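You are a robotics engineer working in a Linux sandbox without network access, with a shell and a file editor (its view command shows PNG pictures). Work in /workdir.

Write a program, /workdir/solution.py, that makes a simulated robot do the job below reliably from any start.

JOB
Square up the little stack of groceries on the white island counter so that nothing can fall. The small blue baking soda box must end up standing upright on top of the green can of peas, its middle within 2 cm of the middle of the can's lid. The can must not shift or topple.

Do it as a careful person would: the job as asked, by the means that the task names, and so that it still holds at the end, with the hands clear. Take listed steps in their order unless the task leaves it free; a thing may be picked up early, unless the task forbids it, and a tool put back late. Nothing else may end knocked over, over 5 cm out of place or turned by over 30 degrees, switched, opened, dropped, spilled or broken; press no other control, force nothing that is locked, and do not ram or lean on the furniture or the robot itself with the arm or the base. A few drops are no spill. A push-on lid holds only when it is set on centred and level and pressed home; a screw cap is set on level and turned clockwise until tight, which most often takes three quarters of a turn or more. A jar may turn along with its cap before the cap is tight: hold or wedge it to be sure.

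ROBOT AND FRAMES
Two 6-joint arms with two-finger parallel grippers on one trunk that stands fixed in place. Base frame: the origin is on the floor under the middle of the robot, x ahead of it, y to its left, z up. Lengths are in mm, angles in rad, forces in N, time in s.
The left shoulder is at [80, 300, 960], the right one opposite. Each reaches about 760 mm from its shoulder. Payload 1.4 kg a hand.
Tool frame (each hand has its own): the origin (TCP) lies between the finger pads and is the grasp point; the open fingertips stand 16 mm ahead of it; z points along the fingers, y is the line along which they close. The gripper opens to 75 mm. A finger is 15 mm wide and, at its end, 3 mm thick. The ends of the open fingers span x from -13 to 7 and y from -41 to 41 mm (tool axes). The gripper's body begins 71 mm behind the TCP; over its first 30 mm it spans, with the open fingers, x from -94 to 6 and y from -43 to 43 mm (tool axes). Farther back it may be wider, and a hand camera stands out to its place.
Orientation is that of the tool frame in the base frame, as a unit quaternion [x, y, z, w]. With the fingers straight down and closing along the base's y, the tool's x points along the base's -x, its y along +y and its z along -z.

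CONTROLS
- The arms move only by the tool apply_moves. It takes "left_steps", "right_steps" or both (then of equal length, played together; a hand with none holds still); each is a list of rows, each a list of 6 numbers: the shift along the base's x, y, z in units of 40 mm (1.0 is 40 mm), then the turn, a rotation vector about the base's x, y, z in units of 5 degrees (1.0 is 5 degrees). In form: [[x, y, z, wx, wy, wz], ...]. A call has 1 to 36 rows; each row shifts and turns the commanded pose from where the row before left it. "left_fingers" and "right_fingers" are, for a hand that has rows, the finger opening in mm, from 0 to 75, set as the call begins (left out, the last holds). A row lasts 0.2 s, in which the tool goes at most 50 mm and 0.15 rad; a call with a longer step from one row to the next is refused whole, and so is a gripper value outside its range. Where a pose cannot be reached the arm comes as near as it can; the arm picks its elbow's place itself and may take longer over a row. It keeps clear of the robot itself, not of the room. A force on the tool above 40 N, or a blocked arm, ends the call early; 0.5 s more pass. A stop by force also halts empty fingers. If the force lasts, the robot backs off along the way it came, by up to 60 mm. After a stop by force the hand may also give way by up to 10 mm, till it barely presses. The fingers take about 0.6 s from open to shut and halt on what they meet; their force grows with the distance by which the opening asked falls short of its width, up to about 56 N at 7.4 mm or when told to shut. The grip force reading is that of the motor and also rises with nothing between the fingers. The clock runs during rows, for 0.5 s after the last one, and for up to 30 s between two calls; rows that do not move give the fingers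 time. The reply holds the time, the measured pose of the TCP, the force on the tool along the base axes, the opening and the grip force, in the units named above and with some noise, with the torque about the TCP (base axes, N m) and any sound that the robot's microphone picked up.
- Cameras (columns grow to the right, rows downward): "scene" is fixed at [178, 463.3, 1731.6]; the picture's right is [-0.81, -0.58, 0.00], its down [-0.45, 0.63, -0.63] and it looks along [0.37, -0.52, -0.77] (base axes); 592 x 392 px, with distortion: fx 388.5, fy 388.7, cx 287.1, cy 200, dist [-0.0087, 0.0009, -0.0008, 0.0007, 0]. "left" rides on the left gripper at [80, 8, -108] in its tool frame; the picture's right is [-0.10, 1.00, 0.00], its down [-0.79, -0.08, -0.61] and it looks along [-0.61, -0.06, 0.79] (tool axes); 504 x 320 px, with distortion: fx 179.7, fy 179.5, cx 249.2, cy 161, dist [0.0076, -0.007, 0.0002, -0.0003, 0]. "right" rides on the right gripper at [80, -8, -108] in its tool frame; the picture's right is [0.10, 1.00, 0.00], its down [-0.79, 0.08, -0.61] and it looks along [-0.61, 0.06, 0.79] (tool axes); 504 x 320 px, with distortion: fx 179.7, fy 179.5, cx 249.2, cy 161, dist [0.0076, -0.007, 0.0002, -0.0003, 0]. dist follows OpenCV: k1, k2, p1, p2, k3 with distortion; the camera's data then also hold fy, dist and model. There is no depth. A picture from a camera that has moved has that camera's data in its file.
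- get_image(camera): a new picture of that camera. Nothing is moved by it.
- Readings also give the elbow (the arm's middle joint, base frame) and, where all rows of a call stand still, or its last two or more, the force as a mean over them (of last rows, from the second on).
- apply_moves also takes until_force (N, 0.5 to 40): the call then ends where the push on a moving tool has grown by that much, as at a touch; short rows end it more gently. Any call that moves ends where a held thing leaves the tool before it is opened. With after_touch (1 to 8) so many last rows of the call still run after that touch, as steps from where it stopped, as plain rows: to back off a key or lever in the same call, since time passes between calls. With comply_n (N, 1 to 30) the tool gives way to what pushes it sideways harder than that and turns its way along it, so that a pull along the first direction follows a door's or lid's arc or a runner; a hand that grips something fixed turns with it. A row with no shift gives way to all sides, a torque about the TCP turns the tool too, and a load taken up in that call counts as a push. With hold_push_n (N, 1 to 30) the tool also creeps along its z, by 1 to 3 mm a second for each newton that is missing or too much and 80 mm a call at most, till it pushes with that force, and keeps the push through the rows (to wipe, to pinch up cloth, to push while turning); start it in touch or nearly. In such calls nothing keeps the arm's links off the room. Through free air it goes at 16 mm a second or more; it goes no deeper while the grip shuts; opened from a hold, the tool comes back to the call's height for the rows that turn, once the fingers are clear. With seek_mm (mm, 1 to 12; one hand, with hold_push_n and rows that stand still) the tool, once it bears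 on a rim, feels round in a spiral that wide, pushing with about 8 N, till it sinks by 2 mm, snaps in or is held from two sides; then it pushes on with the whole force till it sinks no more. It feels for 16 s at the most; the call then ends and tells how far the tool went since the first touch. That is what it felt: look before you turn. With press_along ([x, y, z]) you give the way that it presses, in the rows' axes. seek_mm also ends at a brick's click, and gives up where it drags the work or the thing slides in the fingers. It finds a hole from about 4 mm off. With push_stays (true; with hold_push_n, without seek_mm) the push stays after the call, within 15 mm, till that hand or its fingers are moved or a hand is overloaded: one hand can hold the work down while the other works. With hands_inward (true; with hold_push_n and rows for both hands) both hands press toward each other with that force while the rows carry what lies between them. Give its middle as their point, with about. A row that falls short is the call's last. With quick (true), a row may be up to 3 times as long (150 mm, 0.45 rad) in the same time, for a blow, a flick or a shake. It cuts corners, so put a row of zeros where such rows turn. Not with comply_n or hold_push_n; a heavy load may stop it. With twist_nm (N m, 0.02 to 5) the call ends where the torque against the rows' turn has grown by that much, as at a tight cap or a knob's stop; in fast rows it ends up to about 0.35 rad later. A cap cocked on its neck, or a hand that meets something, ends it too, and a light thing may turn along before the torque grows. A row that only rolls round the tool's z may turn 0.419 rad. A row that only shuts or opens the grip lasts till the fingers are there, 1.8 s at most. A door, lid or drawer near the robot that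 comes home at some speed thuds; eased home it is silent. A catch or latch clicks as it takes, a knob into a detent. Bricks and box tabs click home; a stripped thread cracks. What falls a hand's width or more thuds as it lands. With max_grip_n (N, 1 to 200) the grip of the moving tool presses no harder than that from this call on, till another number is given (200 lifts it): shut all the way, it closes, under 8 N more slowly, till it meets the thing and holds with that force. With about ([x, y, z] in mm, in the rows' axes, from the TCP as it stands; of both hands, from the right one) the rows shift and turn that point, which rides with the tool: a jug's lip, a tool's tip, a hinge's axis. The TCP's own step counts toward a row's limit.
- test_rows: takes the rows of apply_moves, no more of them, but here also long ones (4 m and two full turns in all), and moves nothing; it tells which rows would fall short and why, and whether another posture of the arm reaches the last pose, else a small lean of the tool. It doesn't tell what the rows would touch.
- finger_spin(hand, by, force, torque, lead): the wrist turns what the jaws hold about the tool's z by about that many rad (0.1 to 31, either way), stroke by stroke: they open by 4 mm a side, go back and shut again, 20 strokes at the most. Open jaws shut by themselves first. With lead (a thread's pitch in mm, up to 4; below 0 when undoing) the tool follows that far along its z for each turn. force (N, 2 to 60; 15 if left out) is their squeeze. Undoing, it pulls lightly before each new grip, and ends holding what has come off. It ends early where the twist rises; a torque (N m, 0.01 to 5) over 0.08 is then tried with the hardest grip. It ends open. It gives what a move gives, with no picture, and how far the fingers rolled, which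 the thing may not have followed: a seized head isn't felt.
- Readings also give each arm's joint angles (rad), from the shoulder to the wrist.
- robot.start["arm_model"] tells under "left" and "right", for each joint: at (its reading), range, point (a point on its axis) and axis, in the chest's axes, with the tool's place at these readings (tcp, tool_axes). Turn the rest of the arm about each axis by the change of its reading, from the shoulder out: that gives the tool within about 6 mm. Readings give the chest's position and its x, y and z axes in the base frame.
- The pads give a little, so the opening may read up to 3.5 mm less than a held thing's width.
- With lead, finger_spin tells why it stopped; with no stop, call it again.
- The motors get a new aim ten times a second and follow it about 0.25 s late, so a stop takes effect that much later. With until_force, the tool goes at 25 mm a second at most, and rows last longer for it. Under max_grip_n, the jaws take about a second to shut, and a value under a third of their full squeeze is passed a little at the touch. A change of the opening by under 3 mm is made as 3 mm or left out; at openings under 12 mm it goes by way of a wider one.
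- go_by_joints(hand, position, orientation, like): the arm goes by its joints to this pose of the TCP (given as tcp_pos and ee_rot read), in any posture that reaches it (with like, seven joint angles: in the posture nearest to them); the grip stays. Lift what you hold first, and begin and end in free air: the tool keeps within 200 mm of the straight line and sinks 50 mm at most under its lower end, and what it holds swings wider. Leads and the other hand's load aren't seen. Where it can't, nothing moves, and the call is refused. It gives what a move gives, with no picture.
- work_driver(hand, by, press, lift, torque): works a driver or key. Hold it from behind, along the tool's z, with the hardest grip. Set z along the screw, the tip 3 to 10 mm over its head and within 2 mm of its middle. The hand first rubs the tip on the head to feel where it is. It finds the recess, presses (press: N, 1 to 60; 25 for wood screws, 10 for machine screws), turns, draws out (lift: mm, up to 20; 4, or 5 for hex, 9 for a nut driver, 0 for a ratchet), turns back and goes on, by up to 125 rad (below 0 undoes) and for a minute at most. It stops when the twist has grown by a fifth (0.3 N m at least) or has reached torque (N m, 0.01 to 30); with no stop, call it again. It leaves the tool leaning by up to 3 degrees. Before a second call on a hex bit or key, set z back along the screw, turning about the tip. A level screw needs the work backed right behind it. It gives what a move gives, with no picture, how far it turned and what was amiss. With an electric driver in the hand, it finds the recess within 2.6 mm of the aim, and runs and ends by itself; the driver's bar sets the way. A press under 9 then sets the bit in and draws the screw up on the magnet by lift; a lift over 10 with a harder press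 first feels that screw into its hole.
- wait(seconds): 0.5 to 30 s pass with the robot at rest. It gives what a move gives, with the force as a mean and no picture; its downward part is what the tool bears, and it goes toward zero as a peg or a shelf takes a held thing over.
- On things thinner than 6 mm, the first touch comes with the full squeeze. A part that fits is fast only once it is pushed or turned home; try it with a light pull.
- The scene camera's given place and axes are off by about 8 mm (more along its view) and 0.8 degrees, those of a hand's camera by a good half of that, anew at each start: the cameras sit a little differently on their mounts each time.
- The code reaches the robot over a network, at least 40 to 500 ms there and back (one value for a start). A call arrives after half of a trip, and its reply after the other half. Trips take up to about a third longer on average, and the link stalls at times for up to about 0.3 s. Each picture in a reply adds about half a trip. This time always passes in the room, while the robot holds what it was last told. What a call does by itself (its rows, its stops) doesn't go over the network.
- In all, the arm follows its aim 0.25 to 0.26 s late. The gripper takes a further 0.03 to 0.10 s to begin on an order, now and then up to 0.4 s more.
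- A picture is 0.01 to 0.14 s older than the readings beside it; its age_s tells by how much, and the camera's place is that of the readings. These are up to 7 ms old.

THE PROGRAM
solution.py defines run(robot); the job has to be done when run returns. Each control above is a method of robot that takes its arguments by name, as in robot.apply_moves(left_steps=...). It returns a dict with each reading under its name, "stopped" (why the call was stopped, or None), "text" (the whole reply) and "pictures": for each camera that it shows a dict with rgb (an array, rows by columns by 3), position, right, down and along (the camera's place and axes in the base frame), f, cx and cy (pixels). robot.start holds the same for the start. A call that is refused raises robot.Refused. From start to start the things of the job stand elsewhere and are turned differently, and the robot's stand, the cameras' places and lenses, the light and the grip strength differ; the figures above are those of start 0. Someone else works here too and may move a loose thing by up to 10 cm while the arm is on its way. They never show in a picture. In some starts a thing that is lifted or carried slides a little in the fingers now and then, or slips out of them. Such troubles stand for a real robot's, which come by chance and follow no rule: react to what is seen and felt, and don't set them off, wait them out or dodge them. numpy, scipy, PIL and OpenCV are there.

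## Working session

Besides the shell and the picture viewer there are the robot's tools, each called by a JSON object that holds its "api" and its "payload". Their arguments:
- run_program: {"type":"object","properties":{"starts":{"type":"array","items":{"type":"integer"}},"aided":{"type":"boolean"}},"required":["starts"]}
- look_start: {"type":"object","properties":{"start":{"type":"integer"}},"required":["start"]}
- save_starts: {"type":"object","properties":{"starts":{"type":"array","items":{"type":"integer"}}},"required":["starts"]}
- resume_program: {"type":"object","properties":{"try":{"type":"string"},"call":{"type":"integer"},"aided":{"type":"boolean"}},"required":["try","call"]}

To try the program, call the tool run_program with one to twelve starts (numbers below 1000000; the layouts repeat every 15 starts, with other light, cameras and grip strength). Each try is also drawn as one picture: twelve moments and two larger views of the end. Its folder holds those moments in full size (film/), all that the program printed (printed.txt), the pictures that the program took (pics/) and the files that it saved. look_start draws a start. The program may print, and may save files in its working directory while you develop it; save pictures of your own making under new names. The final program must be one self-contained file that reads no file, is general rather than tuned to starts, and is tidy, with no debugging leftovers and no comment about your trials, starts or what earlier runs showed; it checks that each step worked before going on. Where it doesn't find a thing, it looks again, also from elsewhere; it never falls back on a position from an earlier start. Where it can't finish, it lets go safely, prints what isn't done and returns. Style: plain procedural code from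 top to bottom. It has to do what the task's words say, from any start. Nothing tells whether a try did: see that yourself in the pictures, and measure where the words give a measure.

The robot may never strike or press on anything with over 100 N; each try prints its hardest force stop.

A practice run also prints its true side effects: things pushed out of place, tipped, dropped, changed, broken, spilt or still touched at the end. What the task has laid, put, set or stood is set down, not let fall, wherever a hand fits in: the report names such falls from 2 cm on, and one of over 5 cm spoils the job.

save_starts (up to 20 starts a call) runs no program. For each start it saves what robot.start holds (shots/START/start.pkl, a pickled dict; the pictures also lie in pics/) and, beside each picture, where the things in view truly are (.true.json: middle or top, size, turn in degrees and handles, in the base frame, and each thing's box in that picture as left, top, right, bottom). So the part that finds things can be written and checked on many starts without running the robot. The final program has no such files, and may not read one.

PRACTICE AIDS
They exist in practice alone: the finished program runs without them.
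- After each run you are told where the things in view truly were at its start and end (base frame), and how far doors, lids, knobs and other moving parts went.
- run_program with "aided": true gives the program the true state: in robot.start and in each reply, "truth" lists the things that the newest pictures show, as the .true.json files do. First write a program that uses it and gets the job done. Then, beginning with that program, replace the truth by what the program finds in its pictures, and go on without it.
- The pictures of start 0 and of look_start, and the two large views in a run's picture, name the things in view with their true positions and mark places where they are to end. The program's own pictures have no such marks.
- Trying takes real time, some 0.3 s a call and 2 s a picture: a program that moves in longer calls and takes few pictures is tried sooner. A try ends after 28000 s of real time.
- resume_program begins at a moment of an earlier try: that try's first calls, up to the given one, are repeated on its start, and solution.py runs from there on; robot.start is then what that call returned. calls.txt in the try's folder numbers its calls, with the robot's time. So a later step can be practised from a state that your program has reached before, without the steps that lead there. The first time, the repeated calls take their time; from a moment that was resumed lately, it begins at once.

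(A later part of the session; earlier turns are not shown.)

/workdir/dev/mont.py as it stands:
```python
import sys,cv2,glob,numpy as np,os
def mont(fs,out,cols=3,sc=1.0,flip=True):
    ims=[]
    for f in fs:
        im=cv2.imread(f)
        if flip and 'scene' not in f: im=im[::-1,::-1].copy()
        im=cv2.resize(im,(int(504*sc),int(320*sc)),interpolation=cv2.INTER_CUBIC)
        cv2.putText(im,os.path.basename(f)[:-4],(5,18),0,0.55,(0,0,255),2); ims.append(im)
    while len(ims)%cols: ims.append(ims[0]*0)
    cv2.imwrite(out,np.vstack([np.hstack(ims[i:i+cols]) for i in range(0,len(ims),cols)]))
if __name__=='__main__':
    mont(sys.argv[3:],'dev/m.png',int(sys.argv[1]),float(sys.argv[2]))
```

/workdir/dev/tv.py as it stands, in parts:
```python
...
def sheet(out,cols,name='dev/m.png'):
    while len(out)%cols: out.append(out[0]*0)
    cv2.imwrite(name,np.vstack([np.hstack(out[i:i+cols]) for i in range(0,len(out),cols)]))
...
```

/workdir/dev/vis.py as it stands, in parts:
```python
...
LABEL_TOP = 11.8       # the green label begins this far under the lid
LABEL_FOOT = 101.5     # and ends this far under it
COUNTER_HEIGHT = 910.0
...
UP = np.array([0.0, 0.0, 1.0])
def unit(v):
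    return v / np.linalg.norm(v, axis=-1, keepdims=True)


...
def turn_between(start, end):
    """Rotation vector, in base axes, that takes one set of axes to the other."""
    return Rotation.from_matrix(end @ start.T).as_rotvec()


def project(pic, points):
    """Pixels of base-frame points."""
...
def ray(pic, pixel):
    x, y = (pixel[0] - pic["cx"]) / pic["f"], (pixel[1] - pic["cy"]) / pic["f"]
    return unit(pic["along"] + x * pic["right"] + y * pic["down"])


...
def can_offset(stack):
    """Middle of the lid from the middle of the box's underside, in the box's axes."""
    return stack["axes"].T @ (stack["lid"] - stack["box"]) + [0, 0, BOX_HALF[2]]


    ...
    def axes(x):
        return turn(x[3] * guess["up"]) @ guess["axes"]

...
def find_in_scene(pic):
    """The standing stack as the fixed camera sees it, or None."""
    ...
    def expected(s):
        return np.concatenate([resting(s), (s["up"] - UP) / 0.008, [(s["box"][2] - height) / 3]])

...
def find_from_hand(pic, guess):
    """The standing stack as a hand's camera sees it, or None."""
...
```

View /workdir/dev/m.png

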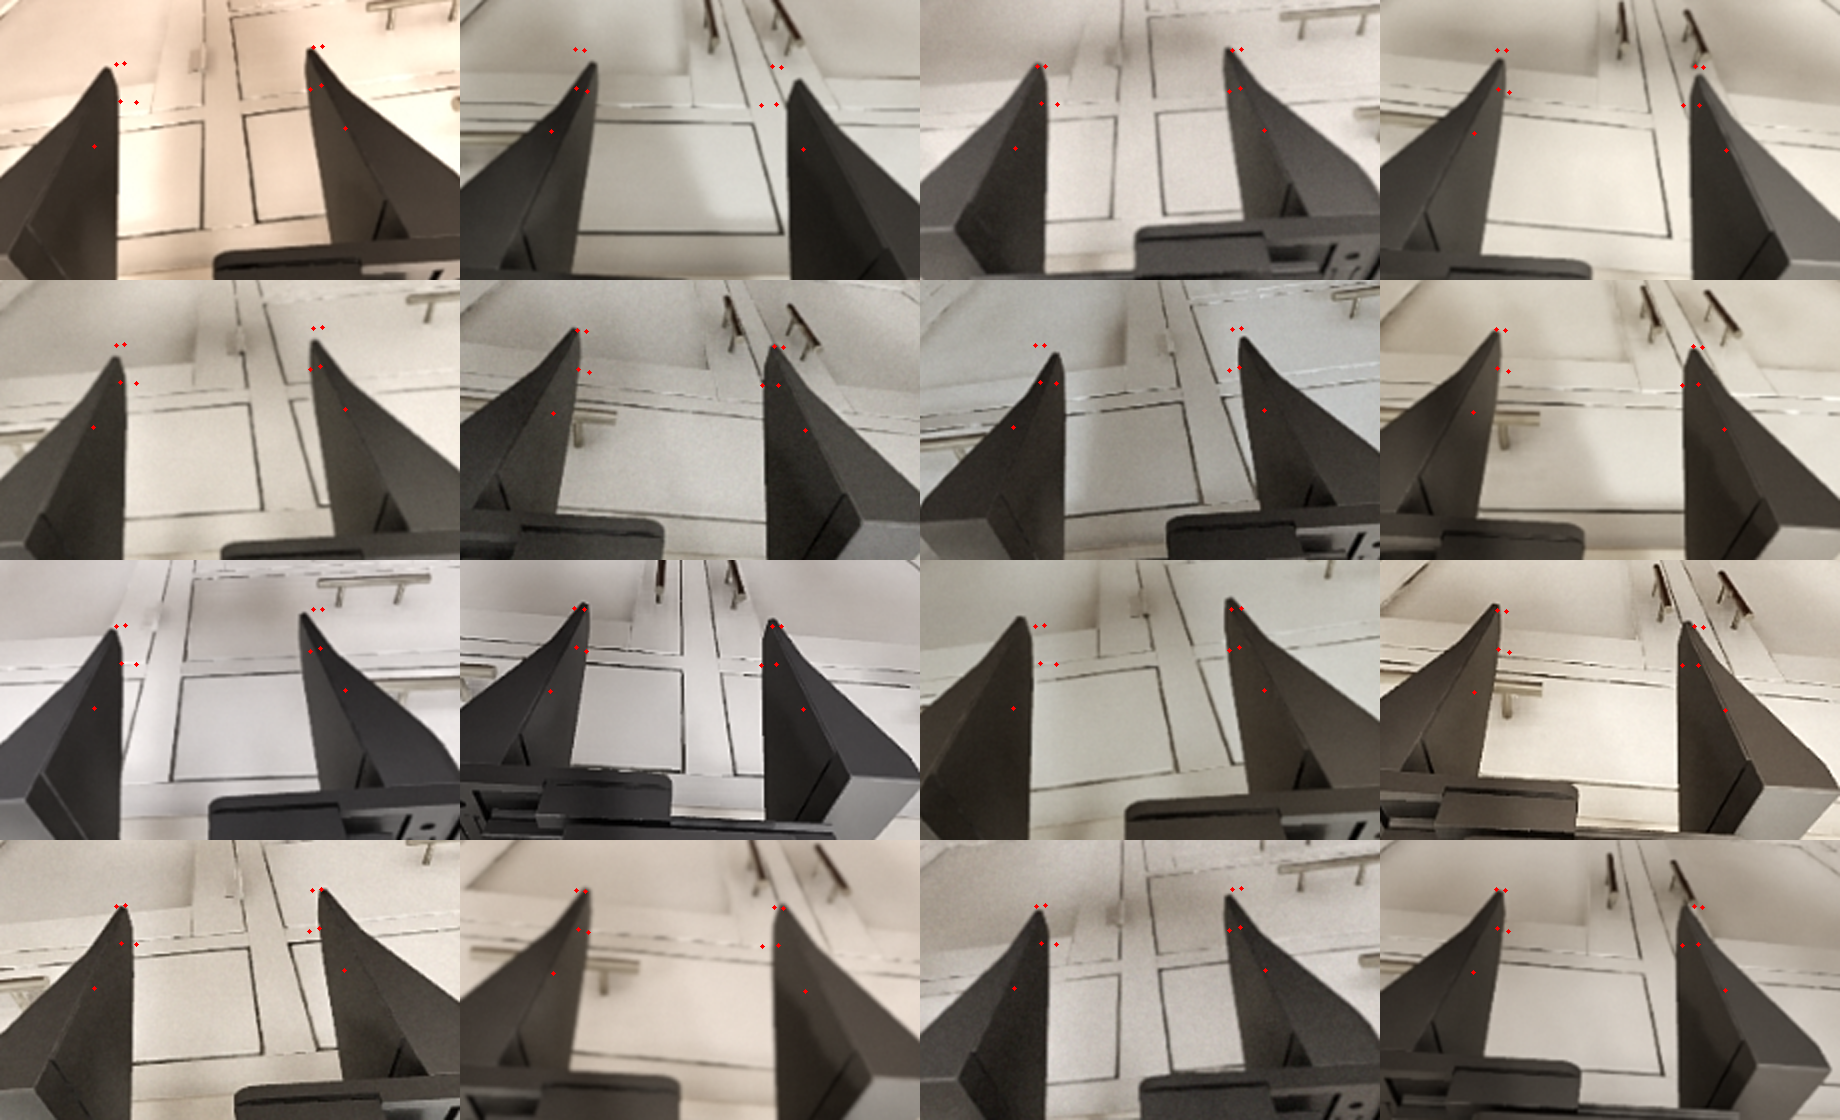

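```bash
cd /workdir; cat > dev/fing2.py <<'E'
import sys; sys.path.insert(0,'dev')
from tv import *
from scipy.spatial.transform import Rotation as Rot
rows=[2,5,10,15,20,30,40]
for h in ('left','right'):
  for sg in (1,-1):
    acc=[];tips=[]
    for k in range(20):
        d=pickle.load(open(f'shots/{k}/start.pkl','rb'))
        pic=d['pictures'][h]; R=Rot.from_quat(d[h+'_ee_rot']).as_matrix(); p=np.array(d[h+'_tcp_pos'])
        g=pic['rgb'].mean(2); m=cv2.morphologyEx((g<125).astype(np.uint8),cv2.MORPH_OPEN,np.ones((3,3)))
        n,lab=cv2.connectedComponents(m); u=V.project(pic,p+R@[0,sg*42,-20]).astype(int); c=lab==lab[u[1],u[0]]
        c[200:]=0; 
        if sg>0: c[:,:252]=0
        else: c[:,252:]=0
        ys,xs=np.nonzero(c); y0=ys.min(); x0=xs[ys==y0].mean()
        tips.append((x0,y0-.5)); acc.append([(xs[ys==y0+r].min()-.5-x0,xs[ys==y0+r].max()+.5-x0) for r in rows])
    tip=np.mean(tips,0); a=np.median(acc,0); o=R.T@(pic['position']-p)
    def hit(px,ax,val):
        r=R.T@V.ray(pic,px); return o+r*(val-o[ax])/r[ax]
    print(h,sg,'tip',tip,np.std(tips,0),hit(tip,2,16))
    print('  inner',np.array([hit(tip+[a[i,0 if sg>0 else 1],r+.5],1,sg*37.5)[[0,2]] for i,r in enumerate(rows)]).tolist().__repr__()[:0],*[hit(tip+[a[i,0 if sg>0 else 1],r+.5],1,sg*37.5)[[0,2]] for i,r in enumerate(rows)])
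    print('  outer',*[hit(tip+[a[i,1 if sg>0 else 0],r+.5],0,6)[1:] for i,r in enumerate(rows)])
    print('  inner at depth of tip',*[ (lambda r:o+r*(128+0)/(r@(R.T@pic['along'])))(R.T@V.ray(pic,tip+[a[i,0 if sg>0 else 1],r+.5])) for i,r in enumerate(rows)][:0])
E
python dev/fing2.py
```

```text
left 1 tip [296.8 133.6] [ 7.9 10.7] [ 7.5 37.1 16. ]
  inner  [-0.1 25.5] [-3.7 26.6] [-8.  25.5] [-11.2  22.5] [-14.3  19.5] [-20.5  13.5] [-24.6   5.4]
  outer [39.9 14.4] [40.3  9.8] [41.4  2.7] [42.6 -3.8] [44.1 -9.9] [ 48.7 -20.9] [ 52.3 -30.4]
  inner at depth of tip
left -1 tip [197.8 133.8] [24.2 32.9] [ 14.8 -38.3  16. ]
  inner  [11.1 18.6] [ 8.2 18.8] [ 4.2 17.7] [ 1.5 14.4] [-1.1 11.1] [-7.   5.7] [-11.2  -1.5]
  outer [-46.8  29. ] [-47.3  24.1] [-48.2  16.5] [-49.    9.4] [-49.8   2.9] [-53.5  -8.5] [-57.3 -18.4]
  inner at depth of tip
right 1 tip [297.3 142.3] [5.8 7.9] [ 7.7 38.3 16. ]
  inner  [ 4.2 17.8] [ 1. 18.] [-4.1 18. ] [-6.8 14.6] [-9.9 11.7] [-15.7   5.5] [-20.9  -1.1]
  outer [41.5 15.5] [42.1 11.2] [42.8  4.4] [44.2 -1.7] [44.8 -7.6] [ 48.9 -17.8] [ 52.6 -26.8]
  inner at depth of tip
right -1 tip [198.7 136.2] [3.4 3.2] [  5.8 -40.   16. ]
  inner  [ 4.9 14. ] [ 2.1 14.1] [-2.3 13.7] [-5.8 11.7] [-8.7  8.9] [-13.3   1.9] [-17.7  -4.9]
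  outer [-42.   11.5] [-42.4   7.1] [-43.7   0.2] [-44.9  -6.2] [-46.1 -12.2] [-51.3 -23.1] [-55.1 -32.4]
  inner at depth of tip
```

```bash
cd /workdir; cat >> dev/vis.py <<'E'


# Outline of an open finger as its hand's camera sees it, in tool axes: from its inner edge over the tip.
FINGER_OUTLINE = np.array([[-19.3, 37.5, -3], [-14.5, 37.5, 3.7], [-9.3, 37.5, 10], [-6.3, 37.5, 13], [-3, 37.5, 16],
                           [1.5, 37.5, 16], [5.5, 37.7, 16], [6, 40.5, 15.5], [6, 41.5, 10], [6, 42.5, 3],
                           [6, 44, -4], [6, 45.5, -10], [6, 50, -21]])


def camera_shift(pic, tcp, axes):
    """How far the hand's camera sits from its given place, in tool axes, told by the open fingers; or None."""
    grey = cv2.GaussianBlur(np.asarray(pic["rgb"], np.float32).mean(2), (0, 0), 0.7)
    points, normals = [], []
    for side in (1, -1):
        outline = tcp + (FINGER_OUTLINE * [1, side, 1]) @ axes.T
        across = unit(np.diff(project(pic, outline), axis=0)[:, ::-1] * [1, -1])
        inner = np.sign(across[0] @ (project(pic, tcp) - project(pic, tcp + side * axes[:, 1])))
        for part in (0.25, 0.75):
            points.append(outline[:-1] + part * np.diff(outline, axis=0))
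            normals.append(across * inner)
    points, normals = np.vstack(points), np.vstack(normals)
    best = np.zeros(3)
    for step, count, gap in ((1.5, 11, 2.0), (0.4, 6, 1.0)):
        steps = step * np.arange(-count, count + 1)
        shifts = best + np.array(list(itertools.product(steps, repeat=3)))
        pixels = project(pic, points - (shifts @ axes.T)[:, None])
        outside, inside = (map_coordinates(grey, np.moveaxis(pixels + way * gap * normals, -1, 0)[::-1], order=1)
                           for way in (1, -1))
        contrast = outside - inside
        winner = np.argmax(np.clip(contrast, 0, 90).sum(1))
        best = shifts[winner]
    return best if (contrast[winner] > 12).mean() > 0.7 else None
E
cat > dev/fing.py <<'E'
import sys; sys.path.insert(0,'dev')
from tv import *
from scipy.spatial.transform import Rotation as Rot
out=[];A=[]
for k in sorted(int(d.split('/')[1]) for d in glob.glob('shots/*')):
    d=pickle.load(open(f'shots/{k}/start.pkl','rb'))
    for h in ('left','right'):
        pic=d['pictures'][h]; R=Rot.from_quat(d[h+'_ee_rot']).as_matrix(); p=np.array(d[h+'_tcp_pos'])
        t0=time.time(); s=V.camera_shift(pic,p,R); oth=[]
        for f in glob.glob(f'runs/003_start{k}/log.pkl'):
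            for l in pickle.load(open(f,'rb')):
                if l['cam']==h: oth.append(V.camera_shift(l['pic'],np.array(l['read'][h+'_tcp_pos']),Rot.from_quat(l['read'][h+'_ee_rot']).as_matrix()))
        if oth or s is None: print(k,h,s,*oth)
        A.append(s)
        im=cv2.resize(pic['rgb'][110:200,160:340,::-1],None,fx=2,fy=2,interpolation=cv2.INTER_CUBIC)
        for sg in (1,-1):
            for q in V.FINGER_OUTLINE:
                u=V.project(pic,p+R@(q*[1,sg,1]-s)); cv2.circle(im,(int((u[0]-160+.5)*2),int((u[1]-110+.5)*2)),1,(0,0,255),-1)
        out.append(im)
A=np.array(A); print(A.mean(0),A.std(0),np.abs(A).max(0))
sheet(out[:20],5)
E
python dev/fing.py
```

```text
1 left [ 0.   3.  -3.3] [ 0.4  3.  -2.9] [ 0.8  3.  -2.4] [ 0.8  3.  -4.2]
2 left [1.9 1.9 4.1] [1.2 1.5 5.1] [1.5 1.5 4.5] [0.  1.1 4.5]
3 right [-0.7  1.9  1.1] [-1.8  1.5  2.1] [-1.5  1.9  1.8] [-0.7  1.5  1.2]
4 left [ 1.5  4.9 -1.8] [ 3.   5.3 -3.4] [ 2.2  4.5 -2.5] [ 1.9  5.2 -2.3]
5 right [-0.4  3.7 -5.6] [-0.7  3.4 -4.2] [-0.4  3.  -5.9] [-1.1  3.4 -3.8]
6 right [-1.9 -1.9 -0.3] None [-2.6 -1.9  0. ] None
7 right [ 3.8  2.6 -6.8] [ 3.4  2.6 -7.1] [ 3.4  2.2 -7.2] [ 3.4  2.6 -6.7]
8 left [-4.9 -0.7  5.2] [-5.2 -0.4  5.9] [-4.1 -0.8  4.8] [-4.1 -0.4  4.4]
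9 left [-4.5 -1.1  8.6] [-4.1 -0.8  7.5] [-4.1 -1.5  8.5] [-3.7 -0.7  7. ]
10 left [-0.4  0.  -2.1] [-3.7  0.8 -3.3] [ 3.   0.4 -1.2] [ 0.8 -0.4 -3.4]
11 left [-0.3 -3.  -3.8] [-0.3 -3.  -2. ] [ 0.  -3.  -1.9] [ 0.4 -3.  -3.4]
13 left [ 5.6  1.1 -8.6] None [ 6.4  1.5 -8.7] [ 6.3  1.9 -8.5]
[0.7 0.4 0.1] [3.9 2.9 5.2] [12.   7.1 10.6]
```

View /workdir/dev/m.png

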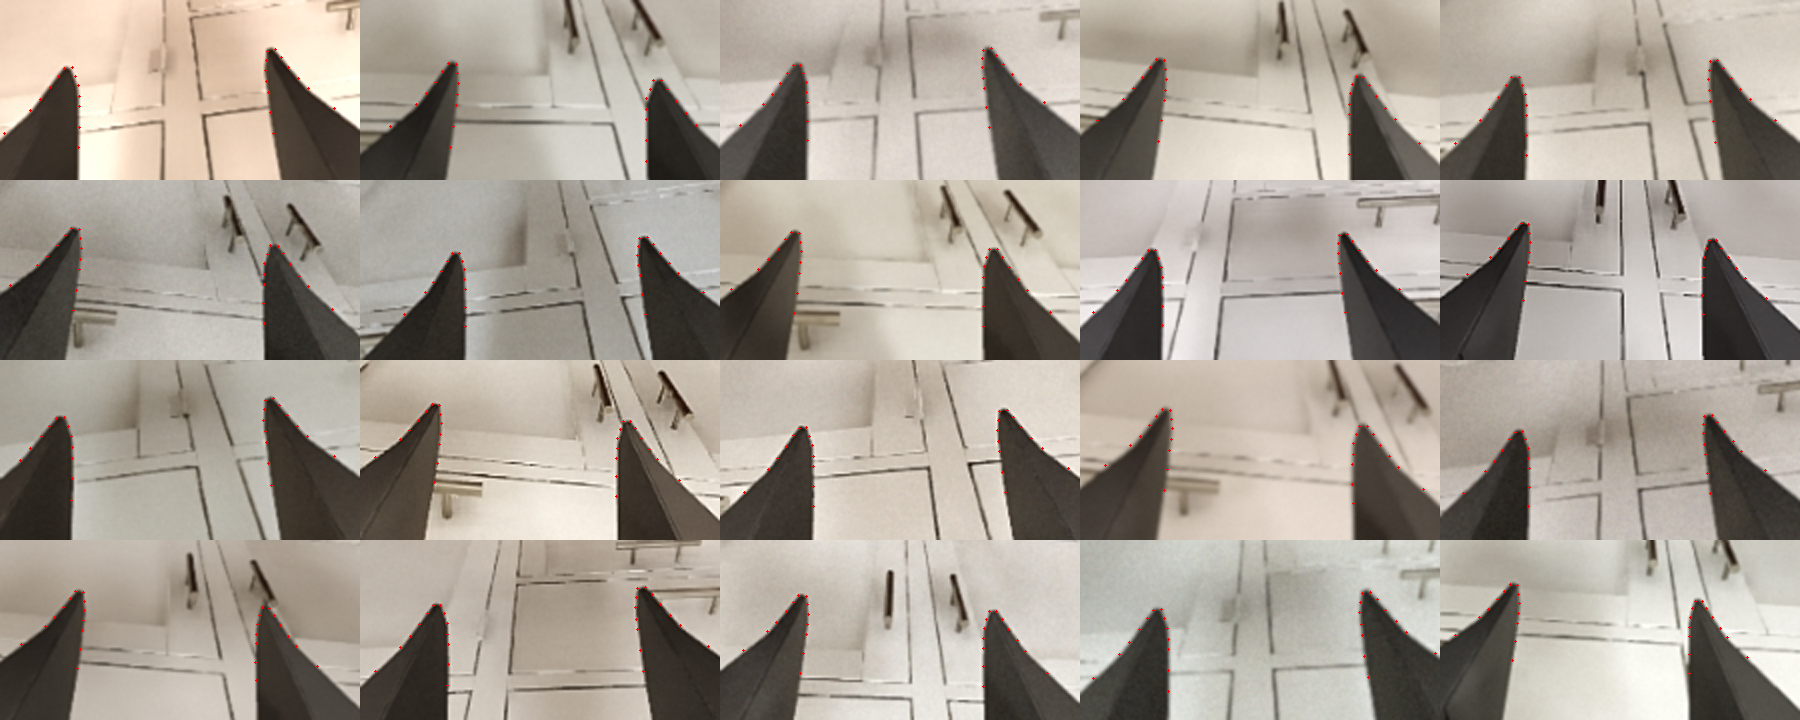

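```bash
cd /workdir; sed -i 's/LABEL_FOOT = 101.5/LABEL_FOOT = 102.0/; s/\[(s\["box"\]\[2\] - height) \/ 3\]/[(s["box"][2] - height) \/ 7]/' dev/vis.py
cat > dev/exp.py <<'E'


import pickle
np.set_printoptions(precision=1, suppress=True, linewidth=200)
LOG = []
def tool_axes(yaw, pitch, up=UP):
    ahead = np.array([np.cos(yaw), np.sin(yaw), 0.0]); ahead = unit(ahead - (ahead @ up) * up)
    y = np.cross(up, ahead); z = np.cos(pitch) * ahead - np.sin(pitch) * up
    return np.column_stack([np.cross(y, z), y, z])
def stretch(side, p, R):
    w = p - 166.5 * R[:, 2] - 43.5 * R[:, 0]
    h = w[:2] - [60, 300 * side]; r = np.linalg.norm(h)
    d = unit(np.array([R[:2, 2] @ h / r, R[2, 2]]))
    return np.linalg.norm(np.array([r - 20, w[2] - 960]) - 73.8 * d)
def take(arm, r):
    h = arm["hand"]; arm["r"] = r
    arm["pos"] = np.array(r[h + "_tcp_pos"], float); arm["axes"] = Rotation.from_quat(r[h + "_ee_rot"]).as_matrix()
def move(arm, p, R, step=25, hold=1, fingers=None, tag='', **kw):
    h = arm["hand"]; d = p - arm["aim"]; w = turn_between(arm["aim_axes"], R)
    n = int(max(1, np.ceil(np.linalg.norm(d) / step), np.ceil(np.linalg.norm(w) / 0.12)))
    rows = [list(d / n / 40) + list(np.degrees(w) / n / 5)] * n + [[0] * 6] * hold
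    if fingers is not None: kw[h + "_fingers"] = fingers
    r = arm["robot"].apply_moves(**{h + "_steps": rows}, **kw); take(arm, r)
    arm["aim"], arm["aim_axes"] = p, R
    if r["stopped"]: arm["aim"], arm["aim_axes"] = arm["pos"], arm["axes"]
    print(tag, r['t'], 'pos', arm["pos"], 'lag', arm["pos"] - p, 'F', r[h + '_force'], 'w', r[h + '_width'], r[h + '_grip_force'], r['stopped'] or '', r.get('sound') or '',
          *[f"{np.array(x['centre']).astype(int)} {x['yaw']:.0f} {x['tilt']}" for x in sorted(r.get('truth', []), key=lambda x: x['name']) if 'food' in x['name']])
def settle(arm, p, R, tol=(4, 1.5, 3), tries=5):
    for k in range(tries):
        e = p - arm["pos"]
        if (np.abs(e @ R) < tol).all(): break
        move(arm, arm["aim"] + e, R, step=10, tag=' settle')
def snap(arm):
    r = arm["robot"].get_image(camera=arm["hand"]); pic = dict(r["pictures"][arm["hand"]])
    pic["position"] = pic["position"] + arm["axes"] @ arm["shift"]
    LOG.append(dict(cam=arm["hand"], pic=pic, truth=r.get('truth'), pos=arm["pos"], axes=arm["axes"], w=arm["r"][arm["hand"] + "_width"]))
    pickle.dump(LOG, open('log.pkl', 'wb'))
    return pic
def look(arm, guess):
    s = find_from_hand(snap(arm), guess)
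    print('  look', s["box"], 'in tool', (s["box"] - arm["pos"]) @ arm["axes"], 'yaw %.1f' % np.degrees(np.arctan2(*s["axes"][1::-1, 0])), 'up', np.degrees(s["up"][:2]), 'off', can_offset(s), '%.2f %.2f' % (s["box_share"], s["can_share"]))
    return s
def run(robot):
    st = robot.start
    s = find_in_scene(st["pictures"]["scene"])
    if s["axes"][0, 0] < 0: s["axes"] = s["axes"] * [-1, -1, 1]
    side = 1 if s["axes"][1, 0] < 0 else -1
    arm = dict(robot=robot, hand="left" if side > 0 else "right"); take(arm, st); arm["aim"], arm["aim_axes"] = arm["pos"], arm["axes"]
    arm["shift"] = camera_shift(st["pictures"][arm["hand"]], arm["pos"], arm["axes"])
    def pose(s, depth, height, pitch=0):
        return s["box"] + s["axes"] @ [depth - 42.5, 0, height - 57.5], tool_axes(np.arctan2(*s["axes"][1::-1, 0]), np.radians(pitch), s["up"])
    move(arm, arm["aim"] + [0, 0, 90], arm["aim_axes"])
    move(arm, *pose(s, -150, 70, 15)); s = look(arm, s)
    move(arm, *pose(s, -70, 50)); s = look(arm, s)
    move(arm, *pose(s, -30, 45)); settle(arm, *pose(s, -30, 45)); s = look(arm, s)
    D = 40
    move(arm, *pose(s, D, 45), step=10); settle(arm, *pose(s, D, 45)); s = look(arm, s)
    settle(arm, *pose(s, D, 45), tol=(4, 1, 3))
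    off = s["axes"] @ can_offset(s); p0 = arm["pos"]
    move(arm, arm["aim"], arm["aim_axes"], fingers=58, tag='close'); s = look(arm, s)
    move(arm, arm["aim"], arm["aim_axes"], fingers=0, max_grip_n=40, hold=4, tag='close'); snap(arm)
    for k in range(12):
        move(arm, arm["aim"] + [0, 0, 5], arm["aim_axes"], tag='lift')
        if arm["pos"][2] > p0[2] + 16: break
    snap(arm)
    for k in range(4): move(arm, arm["aim"] + off / 4, arm["aim_axes"], tag='shift')
    snap(arm)
    for k in range(12):
        move(arm, arm["aim"] - [0, 0, 4], arm["aim_axes"], tag='lower')
    snap(arm)
    move(arm, arm["aim"], arm["aim_axes"], fingers=56, tag='open', hold=2)
    move(arm, arm["aim"], arm["aim_axes"], fingers=75, tag='open'); s = look(arm, s)
    move(arm, arm["aim"] - 100 * arm["aim_axes"][:, 2] + [0, 0, 15], arm["aim_axes"], step=10, tag='back'); s = look(arm, s)
E
cat dev/vis.py dev/exp.py > solution.py
```

```text
(no output)
```

{"api": "run_program", "payload": {"starts": [0], "aided": true}}

```text
start 0: the program crashed; ended at 21 s after 19 calls; force stops 0; side effects: food box c1 tipped; food box c1 was dropped, not set down; picture: runs/004_start0/film.png
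truly, at the start (base frame, mm): food box middle [700.0, -5.0, 1078.0], turned -32.0 degrees; food can middle [707.0, 16.0, 965.0], turned -122.0 degrees; odds drawer middle [708.0, -446.0, 765.0], slid to 0.0 (shut 0.0, open 316.0); cookie mold drawer middle [708.0, 531.0, 765.0], slid to 0.0 (shut 0.0, open 316.0); napkin drawer middle [707.0, 40.0, 765.0], slid to 0.0 (shut 0.0, open 316.0)
truly, at the end (base frame, mm): food box middle [679.0, -136.0, 952.0], turned -105.0 degrees; food can middle [707.0, 16.0, 965.0], turned -122.0 degrees; batter jug middle [883.0, 50.0, 973.0], turned -150.0 degrees; waffle iron lid middle [987.0, -150.0, 1002.0], turned to -0.0 degrees (shut 0.0, open 102.0); napkin drawer middle [707.0, 40.0, 765.0], slid to 0.0 (shut 0.0, open 316.0); waffle iron middle [987.0, -150.0, 947.0], turned -90.0 degrees; odds drawer middle [708.0, -446.0, 765.0], slid to 0.0 (shut 0.0, open 316.0); kernel cup middle [870.0, -350.0, 948.0], turned -90.0 degrees; nutcracker lever middle [994.0, 220.0, 1114.0], turned to -0.0 degrees (shut 0.0, open 55.0); nutcracker middle [982.0, 220.0, 960.0], turned -90.0 degrees
truly, parts that move: odds drawer slides from 0 (shut) to 316 (open) mm: 0 at the start, 0 to 0 on the way, 0 at the end; cookie mold drawer slides from 0 (shut) to 316 (open) mm: 0 at the start, 0 to 0 on the way, 0 at the end; napkin drawer slides from 0 (shut) to 316 (open) mm: 0 at the start, 0 to 0 on the way, 0 at the end; nutcracker lever turns from 0 (shut) to 55 (open) degrees: -0 at the start, -0 to -0 on the way, -0 at the end; waffle iron switch turns from 0 (shut) to 44 (open) degrees: -0 at the start, -0 to -0 on the way, -0 at the end; waffle iron lid turns from 0 (shut) to 102 (open) degrees: -0 at the start, -0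 to -0 on the way, -0 at the end
4.3, 2.4, -0.1] w 75.0 0.1   [ 700   -5 1078] -32 0 [707  16 965] -122 0
 settle 9.1 pos [ 637.5   30.3 1069.2] lag [-1.7  1.9  1.3] F [-5.1, 2.0, -0.6] w 75.0 0.0   [ 700   -5 1078] -32 0 [707  16 965] -122 0
 settle 10.1 pos [ 637.7   30.3 1070.1] lag [-0.8  1.9 -2.1] F [-3.2, 1.8, -1.6] w 75.0 0.0   [ 700   -5 1078] -32 0 [707  16 965] -122 0
  look [ 697.7   -8.4 1087.8] in tool [-16.7   1.9  71.6] yaw -33.2 up [-0.   2.5] off [-7.7 21.5 -0. ] 0.78 0.93
 12.6 pos [ 695.5   -4.6 1081.9] lag [-0.1  3.   6.7] F [-8.1, 3.2, -2.4] w 75.0 0.1   [ 700   -5 1078] -32 0 [707  16 965] -122 0
 settle 13.6 pos [ 695.9   -7.2 1075.7] lag [0.2 3.4 7.2] F [2.4, -0.2, 1.9] w 75.0 0.0   [ 700   -5 1078] -32 0 [707  16 965] -122 0
  look [ 683.7  -32.4 1119. ] in tool [-42.3 -29.1   4.8] yaw -39.4 up [1.3 2.5] off [-13.   52.6  -0. ] 0.07 0.24
 settle 15.7 pos [ 685.4  -26.4 1097.1] lag [ 4.2  8.4 -2.2] F [-6.7, 3.9, -1.8] w 75.0 0.0   [ 696  -15 1080] -36 9 [707  16 965] -122 0
 settle 16.9 pos [ 675.4  -42.9 1098. ] lag [ -1.9  -3.1 -10.7] F [-5.7, 0.9, -3.1] w 75.0 0.2   [ 689  -51 1069] -52 29 [707  16 965] -122 0
 settle 18.0 pos [ 680.9  -29.1 1112.9] lag [-2.5 -0.8 -4.3] F [-3.2, 1.3, -1.6] w 75.0 0.0   [ 679 -136  952] -105 90 [707  16 965] -122 0
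 settle 19.0 pos [ 681.9  -29.9 1117.5] lag [-2.   0.7  6.8] F [2.8, -0.3, 2.8] w 75.0 0.1   [ 679 -136  952] -105 90 [707  16 965] -122 0
 settle 20.1 pos [ 682.5  -30.7 1104.1] lag [-1.   1.4  4.4] F [0.6, -0.3, 2.2] w 75.0 0.0   [ 679 -136  952] -105 90 [707  16 965] -122 0
close 21.3 pos [ 682.6  -30.3 1104.2] lag [-0.9  1.8  4.5] F [-0.2, -0.4, 1.1] w 57.9 0.1   [ 679 -136  952] -105 90 [707  16 965] -122 0
Traceback (most recent call last):
  File "solution.py", line 428, in run
    move(arm, arm["aim"], arm["aim_axes"], fingers=58, tag='close'); s = look(arm, s)
                                                                         ~~~~^^^^^^^^
  File "solution.py", line 409, in look
    print('  look', s["box"], 'in tool', (s["box"] - arm["pos"]) @ arm["axes"], 'yaw %.1f' % np.degrees(np.arctan2(*s["axes"][1::-1, 0])), 'up', np.degrees(s["up"][:2]), 'off', can_offset(s), '%.2f %.2f' % (s["box_share"], s["can_share"]))
                    ~^^^^^^^
TypeError: 'NoneType' object is not subscriptable
```

```bash
cd /workdir; d=$(ls -d runs/* | tail -1); cat $d/printed.txt | head -48; python dev/mont.py 3 1.1 $(ls $d/pics/*left.png | tail -9)
```

```text
 1.8 pos [396.8 298.9 970.9] lag [-0.7 -0.9 -4.4] F [-1.9, 0.4, -1.5] w 75.0 0.1   [ 700   -5 1078] -32 0 [707  16 965] -122 0
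 5.0 pos [ 559.   108.3 1093.1] lag [-0.3  2.   5.1] F [0.0, 1.2, 1.4] w 75.0 0.0   [ 700   -5 1078] -32 0 [707  16 965] -122 0
  look [ 699.1  -13.1 1087.3] in tool [-41.3 -17.5 180. ] yaw -35.4 up [-0.2  2.1] off [-10.3  21.   -0.1] 0.87 0.87
 6.7 pos [ 604.2   54.2 1077.7] lag [-3.3  2.4  0.6] F [-5.4, 2.3, 0.0] w 75.0 0.0   [ 700   -5 1078] -32 0 [707  16 965] -122 0
  look [ 696.5  -10.4 1087.3] in tool [ -9.    0.9 112.7] yaw -34.6 up [0.2 2.1] off [-7.2 21.9  0. ] 0.88 0.95
 8.2 pos [ 634.4   32.2 1079.1] lag [-2.4  1.9  5.6] F [-4.3, 2.4, -0.1] w 75.0 0.1   [ 700   -5 1078] -32 0 [707  16 965] -122 0
 settle 9.1 pos [ 637.5   30.3 1069.2] lag [-1.7  1.9  1.3] F [-5.1, 2.0, -0.6] w 75.0 0.0   [ 700   -5 1078] -32 0 [707  16 965] -122 0
 settle 10.1 pos [ 637.7   30.3 1070.1] lag [-0.8  1.9 -2.1] F [-3.2, 1.8, -1.6] w 75.0 0.0   [ 700   -5 1078] -32 0 [707  16 965] -122 0
  look [ 697.7   -8.4 1087.8] in tool [-16.7   1.9  71.6] yaw -33.2 up [-0.   2.5] off [-7.7 21.5 -0. ] 0.78 0.93
 12.6 pos [ 695.5   -4.6 1081.9] lag [-0.1  3.   6.7] F [-8.1, 3.2, -2.4] w 75.0 0.1   [ 700   -5 1078] -32 0 [707  16 965] -122 0
 settle 13.6 pos [ 695.9   -7.2 1075.7] lag [0.2 3.4 7.2] F [2.4, -0.2, 1.9] w 75.0 0.0   [ 700   -5 1078] -32 0 [707  16 965] -122 0
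  look [ 683.7  -32.4 1119. ] in tool [-42.3 -29.1   4.8] yaw -39.4 up [1.3 2.5] off [-13.   52.6  -0. ] 0.07 0.24
 settle 15.7 pos [ 685.4  -26.4 1097.1] lag [ 4.2  8.4 -2.2] F [-6.7, 3.9, -1.8] w 75.0 0.0   [ 696  -15 1080] -36 9 [707  16 965] -122 0
 settle 16.9 pos [ 675.4  -42.9 1098. ] lag [ -1.9  -3.1 -10.7] F [-5.7, 0.9, -3.1] w 75.0 0.2   [ 689  -51 1069] -52 29 [707  16 965] -122 0
 settle 18.0 pos [ 680.9  -29.1 1112.9] lag [-2.5 -0.8 -4.3] F [-3.2, 1.3, -1.6] w 75.0 0.0   [ 679 -136  952] -105 90 [707  16 965] -122 0
 settle 19.0 pos [ 681.9  -29.9 1117.5] lag [-2.   0.7  6.8] F [2.8, -0.3, 2.8] w 75.0 0.1   [ 679 -136  952] -105 90 [707  16 965] -122 0
 settle 20.1 pos [ 682.5  -30.7 1104.1] lag [-1.   1.4  4.4] F [0.6, -0.3, 2.2] w 75.0 0.0   [ 679 -136  952] -105 90 [707  16 965] -122 0
close 21.3 pos [ 682.6  -30.3 1104.2] lag [-0.9  1.8  4.5] F [-0.2, -0.4, 1.1] w 57.9 0.1   [ 679 -136  952] -105 90 [707  16 965] -122 0
Traceback (most recent call last):
  File "solution.py", line 428, in run
    move(arm, arm["aim"], arm["aim_axes"], fingers=58, tag='close'); s = look(arm, s)
                                                                         ~~~~^^^^^^^^
  File "solution.py", line 409, in look
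    print('  look', s["box"], 'in tool', (s["box"] - arm["pos"]) @ arm["axes"], 'yaw %.1f' % np.degrees(np.arctan2(*s["axes"][1::-1, 0])), 'up', np.degrees(s["up"][:2]), 'off', can_offset(s), '%.2f %.2f' % (s["box_share"], s["can_share"]))
                    ~^^^^^^^
TypeError: 'NoneType' object is not subscriptable
```

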